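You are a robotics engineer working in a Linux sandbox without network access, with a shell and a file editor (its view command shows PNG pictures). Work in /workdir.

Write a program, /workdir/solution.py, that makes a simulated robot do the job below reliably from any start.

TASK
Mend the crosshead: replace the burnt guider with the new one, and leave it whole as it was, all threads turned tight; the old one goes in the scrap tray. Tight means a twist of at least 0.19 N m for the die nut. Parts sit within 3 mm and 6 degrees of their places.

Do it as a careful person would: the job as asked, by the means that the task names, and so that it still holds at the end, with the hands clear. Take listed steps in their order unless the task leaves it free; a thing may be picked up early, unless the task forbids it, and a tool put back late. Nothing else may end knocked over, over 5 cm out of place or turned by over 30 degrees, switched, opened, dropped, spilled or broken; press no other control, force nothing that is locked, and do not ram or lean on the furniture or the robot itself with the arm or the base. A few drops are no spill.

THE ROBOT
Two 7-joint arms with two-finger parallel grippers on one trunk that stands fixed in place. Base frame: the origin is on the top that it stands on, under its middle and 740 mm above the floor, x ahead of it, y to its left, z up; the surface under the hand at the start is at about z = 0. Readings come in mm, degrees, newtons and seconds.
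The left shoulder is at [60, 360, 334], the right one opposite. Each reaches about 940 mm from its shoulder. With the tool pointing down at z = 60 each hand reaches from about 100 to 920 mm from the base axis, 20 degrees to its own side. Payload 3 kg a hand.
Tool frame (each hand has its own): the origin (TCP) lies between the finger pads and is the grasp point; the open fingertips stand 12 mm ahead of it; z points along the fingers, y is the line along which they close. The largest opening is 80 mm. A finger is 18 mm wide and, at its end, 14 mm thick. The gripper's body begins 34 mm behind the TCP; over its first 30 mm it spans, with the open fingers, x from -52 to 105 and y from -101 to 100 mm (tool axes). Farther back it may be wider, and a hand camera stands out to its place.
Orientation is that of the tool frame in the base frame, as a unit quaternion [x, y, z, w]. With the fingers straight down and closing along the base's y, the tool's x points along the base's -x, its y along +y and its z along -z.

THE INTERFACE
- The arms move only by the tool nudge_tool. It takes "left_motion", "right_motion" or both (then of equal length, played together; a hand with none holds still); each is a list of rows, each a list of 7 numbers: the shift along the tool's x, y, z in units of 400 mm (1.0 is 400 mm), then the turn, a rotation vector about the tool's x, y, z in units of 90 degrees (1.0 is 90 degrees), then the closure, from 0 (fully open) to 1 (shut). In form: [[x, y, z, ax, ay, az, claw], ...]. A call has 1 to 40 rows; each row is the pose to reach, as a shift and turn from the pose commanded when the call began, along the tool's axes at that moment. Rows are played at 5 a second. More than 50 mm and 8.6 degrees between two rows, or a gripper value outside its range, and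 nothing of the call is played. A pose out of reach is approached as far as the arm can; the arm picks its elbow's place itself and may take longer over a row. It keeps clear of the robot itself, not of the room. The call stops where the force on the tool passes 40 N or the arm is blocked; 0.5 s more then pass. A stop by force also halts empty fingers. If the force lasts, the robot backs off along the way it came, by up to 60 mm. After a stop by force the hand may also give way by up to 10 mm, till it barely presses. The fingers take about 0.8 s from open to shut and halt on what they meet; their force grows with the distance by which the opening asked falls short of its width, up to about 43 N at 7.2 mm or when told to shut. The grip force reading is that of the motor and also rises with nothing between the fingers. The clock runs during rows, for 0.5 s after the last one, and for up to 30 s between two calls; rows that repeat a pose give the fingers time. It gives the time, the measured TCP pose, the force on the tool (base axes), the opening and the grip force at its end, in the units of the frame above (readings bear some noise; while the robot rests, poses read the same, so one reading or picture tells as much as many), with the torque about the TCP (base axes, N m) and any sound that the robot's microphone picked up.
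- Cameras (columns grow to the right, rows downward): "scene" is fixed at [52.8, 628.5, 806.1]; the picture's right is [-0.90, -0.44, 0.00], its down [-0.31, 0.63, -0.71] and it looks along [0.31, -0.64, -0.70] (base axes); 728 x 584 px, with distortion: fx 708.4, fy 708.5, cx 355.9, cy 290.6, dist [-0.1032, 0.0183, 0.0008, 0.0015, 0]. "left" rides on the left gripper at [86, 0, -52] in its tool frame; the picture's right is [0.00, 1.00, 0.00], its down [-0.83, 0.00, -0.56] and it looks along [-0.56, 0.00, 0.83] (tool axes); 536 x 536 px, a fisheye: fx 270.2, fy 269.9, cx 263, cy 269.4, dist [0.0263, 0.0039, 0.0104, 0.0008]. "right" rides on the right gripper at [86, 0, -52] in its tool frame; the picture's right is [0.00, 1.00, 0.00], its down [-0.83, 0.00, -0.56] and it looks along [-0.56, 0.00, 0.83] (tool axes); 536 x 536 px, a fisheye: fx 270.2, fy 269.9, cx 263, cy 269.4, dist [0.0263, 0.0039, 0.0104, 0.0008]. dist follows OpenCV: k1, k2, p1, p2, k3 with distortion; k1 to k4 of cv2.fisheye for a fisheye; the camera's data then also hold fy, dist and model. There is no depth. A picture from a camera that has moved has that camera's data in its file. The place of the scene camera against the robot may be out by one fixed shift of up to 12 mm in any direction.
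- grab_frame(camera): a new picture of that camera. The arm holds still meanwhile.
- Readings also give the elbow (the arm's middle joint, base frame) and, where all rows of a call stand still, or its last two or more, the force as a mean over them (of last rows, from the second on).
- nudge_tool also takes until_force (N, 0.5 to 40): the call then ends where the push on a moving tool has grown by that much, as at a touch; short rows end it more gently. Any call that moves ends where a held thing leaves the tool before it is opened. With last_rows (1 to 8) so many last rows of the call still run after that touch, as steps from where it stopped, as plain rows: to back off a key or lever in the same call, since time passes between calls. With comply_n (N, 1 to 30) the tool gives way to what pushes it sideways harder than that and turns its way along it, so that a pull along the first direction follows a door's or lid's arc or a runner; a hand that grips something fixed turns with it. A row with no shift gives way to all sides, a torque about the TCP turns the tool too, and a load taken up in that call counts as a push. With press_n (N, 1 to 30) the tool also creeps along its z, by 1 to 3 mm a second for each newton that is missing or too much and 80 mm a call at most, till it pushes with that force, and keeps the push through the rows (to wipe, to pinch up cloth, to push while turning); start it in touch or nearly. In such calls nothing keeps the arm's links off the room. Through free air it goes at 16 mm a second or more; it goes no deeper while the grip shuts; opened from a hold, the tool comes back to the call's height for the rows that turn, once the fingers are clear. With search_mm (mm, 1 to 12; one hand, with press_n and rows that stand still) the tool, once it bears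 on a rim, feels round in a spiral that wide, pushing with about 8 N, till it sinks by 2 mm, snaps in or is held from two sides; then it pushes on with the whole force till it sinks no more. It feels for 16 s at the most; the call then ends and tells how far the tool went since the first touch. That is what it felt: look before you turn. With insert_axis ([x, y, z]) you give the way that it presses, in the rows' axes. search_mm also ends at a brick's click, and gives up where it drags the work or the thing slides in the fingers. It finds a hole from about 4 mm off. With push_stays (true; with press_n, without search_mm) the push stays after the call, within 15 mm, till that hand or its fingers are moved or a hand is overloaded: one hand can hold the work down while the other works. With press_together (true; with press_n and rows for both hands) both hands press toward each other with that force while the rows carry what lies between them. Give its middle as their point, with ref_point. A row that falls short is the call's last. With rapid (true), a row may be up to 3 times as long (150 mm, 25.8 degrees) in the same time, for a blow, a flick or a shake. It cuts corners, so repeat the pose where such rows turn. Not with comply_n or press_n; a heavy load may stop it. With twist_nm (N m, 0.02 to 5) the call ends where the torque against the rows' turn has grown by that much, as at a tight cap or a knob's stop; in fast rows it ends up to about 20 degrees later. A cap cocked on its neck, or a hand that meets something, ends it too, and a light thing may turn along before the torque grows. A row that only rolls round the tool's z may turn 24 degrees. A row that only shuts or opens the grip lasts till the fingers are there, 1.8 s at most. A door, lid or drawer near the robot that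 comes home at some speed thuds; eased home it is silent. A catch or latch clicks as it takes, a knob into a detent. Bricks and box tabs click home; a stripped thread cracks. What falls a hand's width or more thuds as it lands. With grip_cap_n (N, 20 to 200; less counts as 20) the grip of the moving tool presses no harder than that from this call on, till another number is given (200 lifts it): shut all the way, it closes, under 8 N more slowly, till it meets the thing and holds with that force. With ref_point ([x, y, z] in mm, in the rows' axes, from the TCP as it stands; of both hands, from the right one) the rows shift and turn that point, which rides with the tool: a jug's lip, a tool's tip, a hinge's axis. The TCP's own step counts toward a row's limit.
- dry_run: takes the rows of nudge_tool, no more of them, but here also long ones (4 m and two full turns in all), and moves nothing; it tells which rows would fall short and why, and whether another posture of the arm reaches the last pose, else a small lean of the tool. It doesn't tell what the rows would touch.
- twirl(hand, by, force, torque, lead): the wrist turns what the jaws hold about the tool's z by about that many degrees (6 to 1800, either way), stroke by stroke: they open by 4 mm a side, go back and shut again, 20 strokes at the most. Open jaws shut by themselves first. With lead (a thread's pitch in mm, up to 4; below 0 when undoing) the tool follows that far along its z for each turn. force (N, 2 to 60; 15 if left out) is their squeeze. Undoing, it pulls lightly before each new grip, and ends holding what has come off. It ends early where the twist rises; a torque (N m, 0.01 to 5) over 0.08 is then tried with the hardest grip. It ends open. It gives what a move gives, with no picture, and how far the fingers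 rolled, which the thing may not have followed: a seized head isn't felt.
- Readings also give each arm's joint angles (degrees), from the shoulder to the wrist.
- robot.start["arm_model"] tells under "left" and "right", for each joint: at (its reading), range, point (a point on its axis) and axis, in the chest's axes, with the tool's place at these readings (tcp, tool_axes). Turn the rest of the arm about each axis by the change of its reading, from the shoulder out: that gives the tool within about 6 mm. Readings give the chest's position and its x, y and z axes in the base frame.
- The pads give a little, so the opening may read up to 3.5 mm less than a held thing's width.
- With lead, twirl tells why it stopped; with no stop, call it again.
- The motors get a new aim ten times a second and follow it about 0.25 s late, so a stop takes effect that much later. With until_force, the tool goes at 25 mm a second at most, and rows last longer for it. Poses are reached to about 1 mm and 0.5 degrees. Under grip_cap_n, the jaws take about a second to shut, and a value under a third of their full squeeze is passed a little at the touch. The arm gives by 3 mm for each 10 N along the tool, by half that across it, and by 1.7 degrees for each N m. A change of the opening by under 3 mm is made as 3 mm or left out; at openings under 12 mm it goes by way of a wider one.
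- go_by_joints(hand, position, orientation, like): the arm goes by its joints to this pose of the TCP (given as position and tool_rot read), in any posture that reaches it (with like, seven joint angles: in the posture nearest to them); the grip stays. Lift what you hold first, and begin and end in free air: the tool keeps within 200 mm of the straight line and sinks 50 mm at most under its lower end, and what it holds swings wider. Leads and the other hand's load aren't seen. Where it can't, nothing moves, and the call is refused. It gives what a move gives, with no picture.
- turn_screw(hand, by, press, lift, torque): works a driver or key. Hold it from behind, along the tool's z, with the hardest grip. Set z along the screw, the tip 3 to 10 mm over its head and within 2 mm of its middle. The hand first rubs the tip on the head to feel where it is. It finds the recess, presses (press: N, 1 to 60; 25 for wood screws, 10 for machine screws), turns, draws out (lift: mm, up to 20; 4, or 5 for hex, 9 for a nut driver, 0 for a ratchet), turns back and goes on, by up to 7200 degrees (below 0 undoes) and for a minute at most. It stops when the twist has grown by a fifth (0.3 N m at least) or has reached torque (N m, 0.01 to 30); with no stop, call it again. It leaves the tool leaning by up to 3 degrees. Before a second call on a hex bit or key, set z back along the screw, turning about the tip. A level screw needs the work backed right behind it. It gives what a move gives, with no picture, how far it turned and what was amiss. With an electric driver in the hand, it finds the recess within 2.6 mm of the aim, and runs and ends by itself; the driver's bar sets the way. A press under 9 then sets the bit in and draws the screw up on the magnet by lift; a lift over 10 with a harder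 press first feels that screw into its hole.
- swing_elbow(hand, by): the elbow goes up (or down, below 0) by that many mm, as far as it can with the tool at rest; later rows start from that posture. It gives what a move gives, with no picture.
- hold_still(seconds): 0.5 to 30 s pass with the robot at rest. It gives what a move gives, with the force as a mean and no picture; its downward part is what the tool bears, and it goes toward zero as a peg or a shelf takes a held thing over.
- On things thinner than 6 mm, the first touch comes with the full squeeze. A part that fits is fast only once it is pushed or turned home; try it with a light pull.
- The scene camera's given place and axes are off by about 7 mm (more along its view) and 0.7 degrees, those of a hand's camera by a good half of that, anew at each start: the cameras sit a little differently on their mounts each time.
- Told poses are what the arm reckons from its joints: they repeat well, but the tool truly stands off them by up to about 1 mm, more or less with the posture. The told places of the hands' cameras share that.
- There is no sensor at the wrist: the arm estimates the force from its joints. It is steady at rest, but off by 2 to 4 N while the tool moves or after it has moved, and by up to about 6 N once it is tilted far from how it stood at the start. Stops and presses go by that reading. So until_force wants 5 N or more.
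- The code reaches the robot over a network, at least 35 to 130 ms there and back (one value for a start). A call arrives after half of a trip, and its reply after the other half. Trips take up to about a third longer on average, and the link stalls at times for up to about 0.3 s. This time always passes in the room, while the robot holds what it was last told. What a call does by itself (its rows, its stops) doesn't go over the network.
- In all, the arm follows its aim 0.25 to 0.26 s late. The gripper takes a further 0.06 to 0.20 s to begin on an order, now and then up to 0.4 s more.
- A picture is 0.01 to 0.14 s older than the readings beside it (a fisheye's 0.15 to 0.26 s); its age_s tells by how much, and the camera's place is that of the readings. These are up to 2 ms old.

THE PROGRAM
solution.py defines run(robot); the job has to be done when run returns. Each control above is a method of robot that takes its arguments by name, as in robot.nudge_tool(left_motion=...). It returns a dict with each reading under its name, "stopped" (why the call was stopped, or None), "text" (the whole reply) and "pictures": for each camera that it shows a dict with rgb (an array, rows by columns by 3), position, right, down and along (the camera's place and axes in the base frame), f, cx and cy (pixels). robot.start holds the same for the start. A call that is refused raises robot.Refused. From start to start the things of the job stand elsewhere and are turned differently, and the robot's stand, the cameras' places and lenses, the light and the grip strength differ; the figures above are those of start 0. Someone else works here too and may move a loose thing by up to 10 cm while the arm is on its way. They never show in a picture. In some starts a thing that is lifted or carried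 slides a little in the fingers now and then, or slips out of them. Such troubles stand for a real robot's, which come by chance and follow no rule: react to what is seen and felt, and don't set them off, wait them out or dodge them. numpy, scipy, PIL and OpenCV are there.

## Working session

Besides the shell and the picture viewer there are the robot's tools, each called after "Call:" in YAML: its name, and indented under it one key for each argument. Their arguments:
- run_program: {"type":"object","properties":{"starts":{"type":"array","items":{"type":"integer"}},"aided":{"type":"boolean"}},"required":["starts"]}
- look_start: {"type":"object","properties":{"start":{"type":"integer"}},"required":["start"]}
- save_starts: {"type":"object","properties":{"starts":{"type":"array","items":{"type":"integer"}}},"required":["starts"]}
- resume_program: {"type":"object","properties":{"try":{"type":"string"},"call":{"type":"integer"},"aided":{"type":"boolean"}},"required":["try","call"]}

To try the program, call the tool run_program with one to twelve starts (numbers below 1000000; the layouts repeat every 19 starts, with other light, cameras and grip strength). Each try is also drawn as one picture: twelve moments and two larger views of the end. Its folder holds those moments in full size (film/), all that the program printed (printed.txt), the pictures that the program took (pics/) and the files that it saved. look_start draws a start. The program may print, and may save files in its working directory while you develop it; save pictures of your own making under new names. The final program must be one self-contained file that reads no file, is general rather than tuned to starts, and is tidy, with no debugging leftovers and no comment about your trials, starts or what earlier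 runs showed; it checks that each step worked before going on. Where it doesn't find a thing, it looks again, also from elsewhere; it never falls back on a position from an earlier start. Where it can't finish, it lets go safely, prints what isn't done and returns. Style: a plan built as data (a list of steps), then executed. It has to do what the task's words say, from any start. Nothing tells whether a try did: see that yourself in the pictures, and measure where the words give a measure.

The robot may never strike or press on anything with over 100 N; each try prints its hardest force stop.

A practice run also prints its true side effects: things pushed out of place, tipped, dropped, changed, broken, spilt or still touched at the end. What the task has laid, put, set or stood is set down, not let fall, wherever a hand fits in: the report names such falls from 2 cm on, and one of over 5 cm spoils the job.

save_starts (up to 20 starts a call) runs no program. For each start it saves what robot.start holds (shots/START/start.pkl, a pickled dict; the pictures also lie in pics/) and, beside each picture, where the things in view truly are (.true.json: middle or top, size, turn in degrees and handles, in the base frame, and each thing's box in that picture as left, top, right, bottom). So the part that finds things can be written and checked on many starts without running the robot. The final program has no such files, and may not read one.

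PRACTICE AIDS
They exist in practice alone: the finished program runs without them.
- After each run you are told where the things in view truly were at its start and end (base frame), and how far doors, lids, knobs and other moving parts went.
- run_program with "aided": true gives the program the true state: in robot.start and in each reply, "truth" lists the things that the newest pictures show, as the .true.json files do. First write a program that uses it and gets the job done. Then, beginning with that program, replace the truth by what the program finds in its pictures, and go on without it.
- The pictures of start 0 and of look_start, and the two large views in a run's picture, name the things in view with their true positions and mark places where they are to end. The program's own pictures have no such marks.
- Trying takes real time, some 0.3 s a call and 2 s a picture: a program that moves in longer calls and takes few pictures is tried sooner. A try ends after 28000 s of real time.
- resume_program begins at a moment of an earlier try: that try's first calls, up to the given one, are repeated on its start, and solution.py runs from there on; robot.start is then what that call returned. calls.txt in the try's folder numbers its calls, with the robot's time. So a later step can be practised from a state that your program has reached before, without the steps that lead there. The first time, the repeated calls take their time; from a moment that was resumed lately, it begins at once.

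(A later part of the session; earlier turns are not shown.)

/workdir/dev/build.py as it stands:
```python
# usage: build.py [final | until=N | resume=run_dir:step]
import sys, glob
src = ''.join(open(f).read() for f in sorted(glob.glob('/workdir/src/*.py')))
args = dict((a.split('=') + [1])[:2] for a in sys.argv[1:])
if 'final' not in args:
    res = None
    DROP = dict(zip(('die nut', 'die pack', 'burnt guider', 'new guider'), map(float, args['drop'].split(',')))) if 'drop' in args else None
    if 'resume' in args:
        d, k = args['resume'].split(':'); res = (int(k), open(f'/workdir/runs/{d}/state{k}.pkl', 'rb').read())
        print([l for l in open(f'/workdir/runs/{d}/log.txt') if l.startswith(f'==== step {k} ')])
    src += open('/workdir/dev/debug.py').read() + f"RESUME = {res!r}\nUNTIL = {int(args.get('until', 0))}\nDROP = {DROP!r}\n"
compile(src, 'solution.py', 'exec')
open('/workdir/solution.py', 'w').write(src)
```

```bash
cd /workdir && wc -l src/*.py dev/debug.py dev/build.py && cat src/e_job.py
```

```text
  216 src/a_shapes.py
  190 src/b_vision.py
  216 src/c_bench.py
  166 src/d_hand.py
  628 src/e_job.py
  120 dev/debug.py
   13 dev/build.py
 1549 total


# ------------------------------------------------------------------------------------------------- job

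PARKED = Pose(np.array([300.0, 560.0, 400.0]))
LOOKOUTS = [Pose(np.array([x, y, 330.0]), yaw, 15.0) for x, y, yaw in
            ((340, -120, 0), (340, 170, 0), (230, 60, 90), (300, 330, 30), (480, -200, 60), (330, -330, 0))]
HUB = (300.0, -80.0)    # a point in front of the robot where the hand can turn freely
SAFE_LEVEL = 80         # nothing loose on the bench is as tall as this
SAG = 20                # how far a load may slide down in the fingers unnoticed
SURE = 0.45             # the least score for a thing to count as found
STROKE, THREAD_PITCH, THREAD_TURNS = 220, 2.0, 4
TWIST_AIM, TWIST_LEAST = 0.4, 0.28      # N m; well over the 0.19 asked for, as the reading is rough


@dataclass
class Grasp:
    """Where the hand goes for a part, how far it opens, and how it then holds the part."""
    hand: Pose
    opening: float
    held: Pose


def holding(held, place, yaw):
    """The hand's pose, with this heading, that gives a part held like this the origin and pitch of `place`."""
    hand = Pose(np.zeros(3), yaw, place.pitch - held.pitch)
    return hand.shifted(place.at - hand.to_base(held.at))


def above_floor(hand, floor):
    """The hand's pose, raised if the fingertips would touch the floor."""
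    return hand.shifted(UP * max(0, floor + 1.5 - hand.to_base(fingers(0))[:, 2].min()))


class Job:
    """The steps of the plan and what they share."""

    def __init__(self, robot):
        self.hand, self.other = Hand(robot, 'right'), Hand(robot, 'left')
        self.bench = Bench()
        self.overview = []

    # ---- getting about

    def routes(self, goal):
        """Ways to a pose: up, across and down, turning on the way, before or after it, or going round by the hub."""
        start = self.hand.pose
        for level in range(95, 290, 10):
            up, down = (at_height(pose, max(pose.at[2], level)) for pose in (start, goal))
            hub = Pose(np.array([*HUB, max(up.at[2], down.at[2])]), (up.yaw + down.yaw) / 2)
            for toll, via in ((0, []), (60, [replace(down, at=up.at)]), (60, [replace(up, at=down.at)]), (120, [hub])):
                yield level + toll, [up, *via, down]

    def leeway(self, route):
        """How much more room than it should have the hand has along a route; its load may sag."""
        hand = self.hand
        poses = route[:1] + [pose for start, end in zip(route, route[1:]) for pose in between(start, end, 25, 15)]
        swept = np.vstack([hand.body(pose) for pose in poses])
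        spare = swept[:, 2].min() - SAFE_LEVEL
        if hand.part:
            swept = np.vstack([swept, *(hand.cargo(pose) - UP * SAG for pose in poses)])
        return min(spare, clearance(self.bench.solids(), swept) - 10)

    def travel(self, goal):
        """Go to a pose, passing over everything; where there is no roomy way, by the least tight one."""
        hand, tight, refusals = self.hand, [], 0
        for cost, route in sorted(self.routes(goal), key=lambda entry: entry[0]):
            leeway = self.leeway(route)
            if leeway < 0:
                tight += [(cost - 30 * leeway, route)] * (leeway > -9)
            elif hand.can_reach(*route, goal):
                return hand.move(*route, goal)
            elif (refusals := refusals + 1) > 24:
                break
        for _, route in sorted(tight, key=lambda entry: entry[0])[:12]:
            if hand.can_reach(*route, goal):
                return hand.move(*route, goal)
        raise Unreachable('the hand finds no way there')

    def hover(self, pose, level=SAFE_LEVEL + 1):
        """The pose raised till the hand and its load are all above the level."""
        return pose.shifted(UP * max(0, level - self.hand.body(pose)[:, 2].min()))

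    def look_from(self, pose):
        self.travel(pose)
        return self.hand.look()

    def look_at_head(self):
        head = self.bench.head
        easy = self.hand.easy_yaw(head.at)
        yaw = np.clip(self.hand.pose.yaw, easy - 120, easy + 120)
        return self.look_from(Pose(head.at + UP * (self.bench.stack_top() + 30), yaw))

    def effort(self, pose, opening, solids):
        """How awkward a pose of the hand is; infinite where there is no room for it."""
        strain = abs(pose.yaw - self.hand.easy_yaw(pose.at))
        if strain > 150:
            return np.inf
        finger_room = clearance(solids, pose.to_base(fingers(opening))) - 0.5
        housing_room = clearance(solids, self.hand.housing(pose)) - 1.5
        if min(finger_room, housing_room) < 0:
            return np.inf
        return (abs(pose.pitch) + 0.15 * strain + 0.05 * abs(pose.yaw - self.hand.pose.yaw)
                + 3 * max(15 - min(finger_room, housing_room), 0) + 1.5 * max(22 - housing_room, 0))

    def placing(self, place):
        """The easiest pose within reach that puts the part in the hand on that place, if there is one."""
        hand = self.hand
        solids, floor = self.bench.solids(), self.bench.ground(place.at)
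        poses = [above_floor(holding(hand.held, place, yaw), floor) for yaw in np.arange(-120, 285, 15)]
        rated = sorted(((self.effort(pose, hand.part.grip_width + 14, solids), pose) for pose in poses),
                       key=lambda entry: entry[0])
        return next((pose for cost, pose in rated if cost < np.inf and hand.can_reach(pose.shifted(UP * 70), pose)), None)

    # ---- finding things

    def survey(self):
        """Park the other arm and find the crosshead and the leaflet from above."""
        self.other.move(PARKED)
        self.overview = []
        for lookout in LOOKOUTS:
            self.hand.move(lookout)
            self.overview.append(self.hand.look())
            if len(self.overview) > 1:
                self.bench.head, score = find_patch(self.overview[-2:], 'blue', PLATE.top, 2 * PLATE.half, hole=48)
                if score > 0.35:
                    return self.find_leaflet()
        raise GiveUp('the crosshead is nowhere to be seen')

    def find_leaflet(self):
        edge, score = find_patch(self.overview, 'white', 0, (12, LEAFLET_WIDTH), edge_only=True)
        self.bench.leaflet = edge.moved(-6, 0) if score > 0.3 else None

    def calibrate(self):
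        """Measure the crosshead and the camera's mount from three sides, then all that stands around."""
        hand, bench = self.hand, self.bench
        views = [self.look_from(Pose(bench.head.at + UP * 205, hand.easy_yaw(bench.head.at) + STROKE / 2))]
        for _ in range(2):
            hand.roll(-STROKE / 2)
            hand.play([hand.row()])
            views.append(hand.look())
        views += self.overview
        fit, mount = fit_head(views, bench.head, hand.mount)
        bench.head = fit.pose
        if fit.match < 0.55:
            raise Trouble('the crosshead does not match its pictures')
        hand.mount = mount
        for view in views:
            view.remount(mount)

        def bare_beyond_plate(head):
            points = head.to_base(grid((68, 74, 80), (-8, 0, 8), [45]))
            return sum(view.read(view.colours['mat'] | view.colours['blue'], points).sum() for view in views)

        bench.head = min(bench.head, replace(bench.head, yaw=bench.head.yaw + 180), key=bare_beyond_plate)
        self.find_leaflet()
        self.find_containers(self.overview)
        self.note([NEW], views)

    def find_containers(self, views):
        hidden = behind(self.bench.fixture() + self.bench.parts() + self.hand.load())
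        for name, slab, colour in (('tray', TRAY, 'red'), ('holder', HOLDER, 'white')):
            pose, score = find_slab(views, slab, colour, hidden, getattr(self.bench, name))
            if score > 0.55:
                setattr(self.bench, name, pose)

    def note(self, parts, views):
        """Enter the one of these parts that the pictures show loose, if any; a tie goes to the first."""
        found = [(*Finder(part, self.bench, views).anywhere(), part) for part in parts]
        least = max(SURE, max(score for _, score, _ in found) - 0.06)
        for pose, score, part in found:
            if score >= least:
                self.bench.loose[part] = pose
                return part
        return None

    def confirm(self, part, view):
        """Whether the picture shows a loose part as it is entered. If not, the part counts as missing."""
        bench = self.bench
        expected = bench.loose.pop(part)
        pose, score = Finder(part, bench, [view]).near(expected)
        if score > SURE - 0.03 and np.linalg.norm(pose.at - expected.at) < 8:
            bench.loose[part] = pose
        else:
            bench.missing[part] = expected.at
        return part in bench.loose

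    def search(self, parts, near):
        """Look for one of these parts, first about a point and then all over the bench; tell which one it is."""
        offset = near[:2] - self.hand.shoulder
        reach = np.linalg.norm(offset)
        over = np.array([*self.hand.shoulder + offset * np.clip(reach, 330, 700) / reach, 220])
        easy, views = self.hand.easy_yaw(over), []
        for pose in [Pose(over, easy + by) for by in (-130, -45, 45, 130)] + LOOKOUTS:
            try:
                views.append(self.look_from(pose))
            except Unreachable:
                continue
            if len(views) % 2 == 0:
                self.find_containers(views[-4:])
            if len(views) > 3 and (part := self.note(parts, views[-4:])):
                return part
        raise GiveUp(f'the {parts[0].name} is nowhere to be seen')

    def retrieve(self, part):
        """Find a missing part, on its seat or loose. Of a stack that has come apart, the rest then count as missing."""
        bench = self.bench
        near, remains, found = bench.missing[part], REMAINS.get(part, [part]), None
        if np.linalg.norm((near - bench.head.at)[:2]) < 60:
            view = self.look_at_head()
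            found = next((one for one in remains if self.height_on_head(one, view) is not None), None)
        if found:
            bench.fitted.append(found)
        else:
            found = self.search(remains, near)
        del bench.missing[part]
        if found is not part:
            bench.stack = found
            bench.missing |= {piece: near for piece in part.pieces if piece not in (found, *found.pieces)}

    def sight_head(self, view):
        """Where this picture shows the crosshead; that takes out what the arm is off by in this posture."""
        bench = self.bench
        hidden = behind(bench.fixture()[:2] + bench.parts() + self.hand.load())
        fit = fit_shape([view], BARE_HEAD, lambda values: bench.head.shifted([*values, 0]), (1, 1), hidden, (4, 3, 2, 1.5))
        return fit.pose if fit.match > 0.4 else bench.head

    def sight_load(self, view):
        """Measure how the part sits in the fingers."""
        hand = self.hand
        firm, free = (fit_load(view, hand.part, hand.held, firm) for firm in (True, False))
        fit = free if abs(free.values[2]) > 3 and free.match > firm.match + 0.08 else firm
        if fit.match < 0.4:
            raise Dropped(f'the {hand.part.name} does not sit in the fingers as it should')
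        hand.held = fit.pose

    def height_on_head(self, part, view):
        """How far above its place the picture shows a part on the crosshead; None if it isn't there."""
        bench = self.bench
        seat = at_height(self.sight_head(view), bench.seat(part).at[2])
        hidden = behind(bench.fixture()[2:4] + bench.parts(without=[part]), -1)
        fits = [fit_shape([view], part.shape, seat.shifted, (0.5, 0.5, 8), hidden, (4, 3, 2, 1.5), start=UP * rise)
                for rise in (0, 4, 8)]
        best = max(fits, key=lambda fit: fit.match)
        return best.values[2] if best.match > 0.45 and best.values[2] > -4 else None

    # ---- picking up

    def grasps(self, part, pose):
        """The ways of gripping a part that leave room for the hand, the easiest first."""
        solids, rated = self.bench.solids(without=[part]), []
        floor = self.bench.ground(pose.moved(0, 0, part.shape.height / 2).at)
        if pose.pitch % 180:
            attitudes = [(pose.yaw % 180 + half_turns + skew, pitch, 3 * abs(skew)) for half_turns, skew, pitch in
                         grid(range(-360, 361, 180), (0, -6, 6), (25, 30, 35, 45, -25, -35, -45))]
        else:
            attitudes = grid(range(-120, 285, 15), (0, 15, 25, 35, -15, -25), [0])
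        for yaw, pitch, toll in attitudes:
            hand = Pose(pose.at, yaw, pitch)
            tips = pose.to_own(hand.to_base(grid((-9, 9), [0], [-12])))[:, 2].min()
            hand = above_floor(hand.shifted(pose.axis * (part.tips_at - tips)), floor)
            held = Pose(hand.to_own(pose.at) * [1, 0, 1], 0, pose.pitch * round(np.cos(np.radians(yaw - pose.yaw))) - pitch)
            if abs(held.pitch) > 70 or held.to_base(part.shape.hull)[:, 2].max() > 33:
                continue
            for spare, cost in ((28, 0), (14, 15), (7, 40)):
                opening = min(part.grip_width + spare, WIDE_OPEN)
                rated.append((toll + cost + abs(held.pitch) + self.effort(hand, opening, solids), Grasp(hand, opening, held)))
        return [grasp for cost, grasp in sorted(rated, key=lambda entry: entry[0]) if cost < np.inf]

    def choose_grasp(self, part, pose):
        tried = set()
        for grasp in self.grasps(part, pose):
            if (grasp.hand.yaw, grasp.hand.pitch) not in tried:
                tried.add((grasp.hand.yaw, grasp.hand.pitch))
                if self.hand.can_reach(grasp.hand.shifted(UP * 70), grasp.hand):
                    return grasp
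        return None

    def come_over_loose(self, part):
        """Hover over a loose part and confirm its place from there; gives the grasp."""
        bench = self.bench
        if part not in bench.loose:
            self.search([part], bench.head.at)
        expected = bench.loose[part]
        grasp = self.choose_grasp(part, expected)
        if not grasp:
            bench.missing[part] = bench.loose.pop(part).at
            raise Trouble(f'the {part.name} cannot be gripped where it seems to be')
        self.hand.opening = grasp.opening
        if not self.confirm(part, self.look_from(self.hover(replace(grasp.hand, pitch=max(grasp.hand.pitch, -15))))):
            raise Trouble(f'the {part.name} is not where it was')
        seen = bench.loose[part]
        return replace(grasp, hand=Pose(seen.to_base(expected.to_own(grasp.hand.at)),
                                        grasp.hand.yaw + seen.yaw - expected.yaw, grasp.hand.pitch))

    def come_over_fitted(self, part):
        """Hover over a part on the crosshead and measure its place from there; gives the grasp."""
        bench = self.bench
        grasp = self.choose_grasp(part, bench.seat(part))
        if not grasp:
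            raise GiveUp(f'there is no room to grip the {part.name}')
        self.hand.opening = grasp.opening
        view = self.look_from(self.hover(grasp.hand, bench.stack_top() + 20))
        rise = self.height_on_head(part, view) or 0
        return replace(grasp, hand=grasp.hand.shifted(self.sight_head(view).at - bench.head.at + UP * rise * (rise > 2)))

    def lower_onto(self, part, pose):
        """Go straight down to a pose with the fingers open round a part."""
        self.hand.align(at_height(pose, max(self.hand.pose.at[2], self.hover(pose).at[2])))
        if self.hand.move(pose, until_force=8):
            raise Trouble(f'the hand met something on its way down to the {part.name}')

    def grip_nut(self, yaw, **options):
        """Take hold of the nut on the crosshead from straight above."""
        pose = Pose(self.bench.seat(NUT).to_base(UP * (NUT.tips_at + 12)), yaw)
        self.hand.opening = NUT.grip_width + 20
        view = self.look_from(pose.shifted(UP * 60))
        self.lower_onto(NUT, pose.shifted(self.sight_head(view).at - self.bench.head.at))
        self.hand.shut_on(NUT, **options)

    def regrip_nut(self, by):
        self.hand.open_to(NUT.grip_width + 10)
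        self.hand.roll(by)
        self.hand.shut_on(NUT)

    def unscrew(self):
        """Turn the nut back till a light pull lifts it; gives how it is then held."""
        hand, bench = self.hand, self.bench
        self.grip_nut(hand.easy_yaw(bench.head.at) - STROKE / 2, grip_cap_n=200)
        start, turned = hand.pose.yaw, 0
        for _ in range(16):
            hand.roll(STROKE, THREAD_PITCH * STROKE / 360, turn_step=15)
            turned += hand.pose.yaw - start
            if not bench.nut_tight or turned > 360 * THREAD_TURNS:
                rest = hand.pose
                if not hand.move(rest.shifted(UP * 9), until_force=12):
                    bench.nut_tight = False
                    return Pose(UP * (NUT.seat - rest.at[2]))
                hand.move(rest)
            self.regrip_nut(start - hand.pose.yaw)
        raise GiveUp('the die nut does not come off its thread')

    def take(self, part):
        """Grip a part, on the crosshead or loose, and lift it clear."""
        hand, bench = self.hand, self.bench
        if hand.part is part:
            return
        fitted = part in bench.fitted
        if fitted and part is NUT:
            held = self.unscrew()
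        else:
            grasp = self.come_over_fitted(part) if fitted else self.come_over_loose(part)
            self.lower_onto(part, grasp.hand)
            hand.shut_on(part, grip_cap_n=200)
            held = grasp.held
        hand.part, hand.held = part, held
        if fitted:
            bench.fitted.remove(part)
            hand.move(self.hover(hand.pose, bench.stack_top() + 10), step=15)
        else:
            del bench.loose[part]
            hand.move(self.hover(hand.pose), step=25)

    # ---- putting down

    def let_go(self, level):
        """Open the fingers and rise till they are above the level."""
        self.hand.open_to(self.hand.sensed('grip_width') + 14)
        self.hand.move(self.hover(self.hand.pose, level), step=25)

    def put_down(self, place, yaw):
        """Lower the held part from above a place till it rests there, and let go of it."""
        hand, part = self.hand, self.hand.part
        pose = above_floor(holding(hand.held, place, yaw), self.bench.ground(place.at))
        hand.move(pose.shifted(UP * (SAG + 8)), step=25)
        hand.move(pose.shifted(-UP * 3), until_force=6)
        if hand.pose.at[2] > pose.at[2] + 6:
            raise Trouble(f'the {part.name} met something on its way down')
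        resting = at_height(hand.pose.carrying(hand.held), place.at[2])
        self.bench.loose[part] = replace(resting, pitch=place.pitch)
        self.let_go(SAFE_LEVEL + 1)

    def free_spots(self):
        """Places on the bare mat where a part is in nobody's way, the handiest first, none close to an earlier one."""
        bench = self.bench
        spots = grid(np.arange(140, 560, 20), np.arange(-340, 340, 20), [0])
        room = np.min([solid.distance(spots + UP * 3) for solid in bench.solids()], axis=0)
        visited = [pose.at for pose in (bench.head, bench.tray, *bench.loose.values()) if pose]
        apart = np.min([np.linalg.norm(spots - at, axis=1) for at in visited], axis=0)
        reach = np.linalg.norm(spots[:, :2] - self.hand.shoulder, axis=1)
        cost = (np.linalg.norm(spots - bench.head.at, axis=1) + 8 * np.maximum(150 - apart, 0)
                + 8 * np.maximum(85 - room, 0) + 4 * np.maximum(abs(reach - 490) - 170, 0)
                + 4 * np.maximum(300 - np.linalg.norm(spots[:, :2] - self.other.shoulder, axis=1), 0))
        cost[room < 55] = np.inf
        while cost.min() < np.inf:
            spot = spots[cost.argmin()]
            cost[np.linalg.norm(spots - spot, axis=1) < 60] = np.inf
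            yield spot

    def is_bare(self, view, at):
        """Whether the picture shows nothing but mat around this point."""
        points = np.vstack([circle(radius, 0, radius, at)[0] for radius in (10, 20, 30, 40, 50)])
        points = points[~view.blind(points) & ~behind(self.bench.solids() + self.hand.load(), 5)(view, points)]
        return len(points) < 10 or view.read(view.colours['mat'], points).mean() > 0.9

    def park(self, measure=True):
        """Stand the held part on a free place of the bench."""
        for spot in self.free_spots():
            if pose := self.placing(Pose(spot)):
                view = self.look_from(self.hover(pose))
                if measure:
                    self.sight_load(view)
                if self.is_bare(view, spot):
                    return self.put_down(Pose(spot), pose.yaw)
                self.find_containers([view])
        raise GiveUp(f'there is no place for the {self.hand.part.name}')

    # ---- steps

    def set_aside(self, piece):
        """Take a part off the crosshead and stand it on the bench."""
        part = self.bench.unit(piece)
        if part not in self.bench.loose:
            self.take(part)
            self.park()

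    def sight_tray(self, view):
        """Whether the picture shows the tray about where it is entered."""
        bench, expected = self.bench, self.bench.tray
        tray, score = find_slab([view], TRAY, 'red', behind(self.hand.load()), expected, around=expected.at, extent=(200, 200))
        bench.tray = tray if score > 0.5 else None
        return score > 0.5 and np.linalg.norm(tray.at - expected.at) < 12

    def in_tray(self, part):
        bench = self.bench
        return part in bench.loose and bench.ground(bench.loose[part].moved(0, 0, part.shape.height / 2).at) == TRAY_FLOOR

    def scrap(self, part):
        """Put a part in the scrap tray."""
        hand, bench = self.hand, self.bench
        if self.in_tray(part):
            return
        if not bench.tray:
            self.find_containers([self.look_from(lookout) for lookout in LOOKOUTS[:4]])
        if not bench.tray:
            raise Trouble('the scrap tray is nowhere to be seen')
        self.take(part)
        for offset in grid((0, -20, 20), (0, -15, 15), [TRAY_FLOOR]):
            if pose := self.placing(Pose(bench.tray.to_base(offset))):
                break
        else:
            self.park()
            raise Trouble(f'the {part.name} cannot be brought into the scrap tray as it is held')
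        expected = bench.tray
        view = self.look_from(self.hover(pose, SAFE_LEVEL + 30))
        self.sight_load(view)
        if not self.sight_tray(view):
            raise Trouble('the scrap tray is not where it was')
        self.put_down(Pose(expected.to_base(offset) + bench.tray.at - expected.at), pose.yaw)
        view = hand.look()
        self.find_containers([view])
        if not (self.confirm(part, view) and self.in_tray(part)):
            raise Trouble(f'the {part.name} is not seen in the scrap tray')

    def insert(self, part):
        """Lower the held part onto its seat, feeling for the way in if it meets a rim, and let go of it."""
        hand, bench = self.hand, self.bench
        pose = self.placing(bench.seat(part))
        if not pose:
            self.park()
            raise Trouble(f'the {part.name} cannot be brought to its seat as it is held')
        above = bench.stack_top() + SAG - part.seat
        view = self.look_from(pose.shifted(UP * above))
        self.sight_load(view)
        pose = holding(hand.held, at_height(self.sight_head(view), part.seat), pose.yaw)
        hand.align(pose.shifted(UP * (above - SAG + 8)))
        hand.move(pose.shifted(-UP * 3), until_force=7)
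        if hand.pose.at[2] > pose.at[2] + 2:
            hand.play([hand.row()] * 2, press_n=10, search_mm=3, insert_axis=list(-UP @ hand.tool_axes))
        if hand.pose.at[2] > pose.at[2] + 6:
            hand.move(at_height(hand.pose, pose.at[2] + above), step=15)
            raise Trouble(f'the {part.name} does not go down on its seat')
        bench.fitted.append(part)
        self.let_go(bench.stack_top() + 15)

    def check_seat(self, part):
        """Make sure that a part sits in its place; one that stands proud is taken up again."""
        bench = self.bench
        rise = self.height_on_head(part, self.look_at_head())
        if rise is None:
            bench.fitted.remove(part)
            bench.missing[part] = bench.head.at
        elif rise > 2.2:
            bench.nut_tight = False
            self.take(part)
        else:
            return
        raise Trouble(f'the {part.name} does not sit in its place')

    def fit(self, piece):
        """Put a part in its place on the crosshead, unless it has gone there with the carrier."""
        part = self.bench.unit(piece)
        if piece in part.pieces[1:]:
            return
        if part not in self.bench.fitted:
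            self.take(part)
            self.insert(part)
        self.check_seat(part)

    def twist_home(self):
        """Turn the gripped nut on in small steps; tell whether it then bears a firm twist."""
        twists = []
        while len(twists) < 3 or (len(twists) < 9 and np.mean(twists[-3:]) < TWIST_AIM):
            self.hand.roll(-1.5, turn_step=0.75)
            twists.append(self.hand.sensed('moment')[2])
        return np.mean(twists[-3:]) > TWIST_LEAST

    def tighten(self):
        """Run the nut down its thread and turn it tight."""
        hand, bench = self.hand, self.bench
        if NUT not in bench.fitted:
            self.fit(NUT)
        start = hand.easy_yaw(bench.head.at) + STROKE / 2
        self.grip_nut(start, grip_cap_n=28)
        for stroke in range(1, 14):
            near_end = stroke * STROKE > 360 * THREAD_TURNS - 60
            stopped = hand.roll(-STROKE, -THREAD_PITCH * STROKE / 360, 8 if near_end else 15, twist_nm=0.33)
            if stopped and self.twist_home():
                bench.nut_tight = True
                self.let_go(bench.stack_top() + 15)
                if hand.cracked:
                    raise GiveUp('the thread of the die nut has cracked')
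                return self.check_seat(NUT)
            self.regrip_nut(start - hand.pose.yaw)
        raise GiveUp('the die nut does not get tight')

    def withdraw(self):
        """Lift the hand well clear."""
        self.hand.move(at_height(self.hand.pose, 330))

    # ---- mishaps

    def inspect_fingers(self):
        """After a slip, see what the fingers still hold, if anything; the rest counts as missing."""
        hand, bench = self.hand, self.bench
        part, held, hand.part = hand.part, hand.held, None
        bench.missing[part] = hand.pose.at
        hand.play([hand.row()] * 4)
        width = hand.sensed('grip_width')
        if width < 8:
            return
        view = hand.look()
        candidates = {part: held} | {piece: Pose(-UP * piece.shape.height / 2) for piece in part.pieces[1:]}
        fits = {one: fit_load(view, one, pose, False) for one, pose in candidates.items() if abs(one.grip_width - width) < 5}
        kept = next((one for one, fit in fits.items() if fit.match > 0.45), None)
        if not kept:
            hand.part, hand.held = replace(part, grip_width=width), held
            self.park(measure=False)
            bench.missing[part] = bench.loose.pop(next(reversed(bench.loose))).at
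            return
        hand.part, hand.held = kept, fits[kept].pose
        near = bench.missing.pop(part)
        if kept is not part:
            bench.stack = CORE if kept is RING else CARRIER
            bench.missing |= {one: near for one in (bench.stack, *part.pieces[2:]) if one is not kept}

    def recover(self, trouble):
        """Get clear after a mishap, and find whatever is missing."""
        hand, bench = self.hand, self.bench
        if isinstance(trouble, Dropped):
            self.inspect_fingers()
        if hand.part and bench.missing:
            self.park()
        if not hand.part:
            self.let_go(SAFE_LEVEL + 1)
        while bench.missing:
            self.retrieve(next(iter(bench.missing)))

    def abandon(self):
        """Put down what the hand holds and get clear."""
        for step in (self.park if self.hand.part else lambda: self.let_go(SAFE_LEVEL + 1), self.withdraw):
            try:
                step()
            except (Trouble, GiveUp) as reason:
                print(f'While stopping: {reason}.')


PLAN = [
    ('find the crosshead', Job.survey),
    ('measure the crosshead', Job.calibrate),
    ('unscrew the die nut and set it aside', Job.set_aside, NUT),
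    ('take off the pressure ring', Job.set_aside, RING),
    ('take off the die', Job.set_aside, DIE),
    ('take off the die carrier', Job.set_aside, CARRIER),
    ('put the burnt guider in the scrap tray', Job.scrap, BURNT),
    ('fit the new guider', Job.fit, NEW),
    ('fit the die carrier', Job.fit, CARRIER),
    ('fit the die', Job.fit, DIE),
    ('fit the pressure ring', Job.fit, RING),
    ('put on the die nut', Job.fit, NUT),
    ('tighten the die nut', Job.tighten),
    ('withdraw', Job.withdraw),
]


def carry_out(job, step, arguments):
    trouble = None
    for _ in range(8):
        try:
            if trouble:
                job.recover(trouble)
            return step(job, *arguments)
        except Trouble as caught:
            print(f'Trying again: {caught}.')
            trouble = caught
    raise GiveUp(str(trouble))


def run(robot):
    job = Job(robot)
    for number, (_, step, *arguments) in enumerate(PLAN):
        try:
            carry_out(job, step, arguments)
        except GiveUp as reason:
            job.abandon()
            print(f'Stopped: {reason}. Not done: {"; ".join(entry[0] for entry in PLAN[number:])}.')
            return
    print('The crosshead is mended.')
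```

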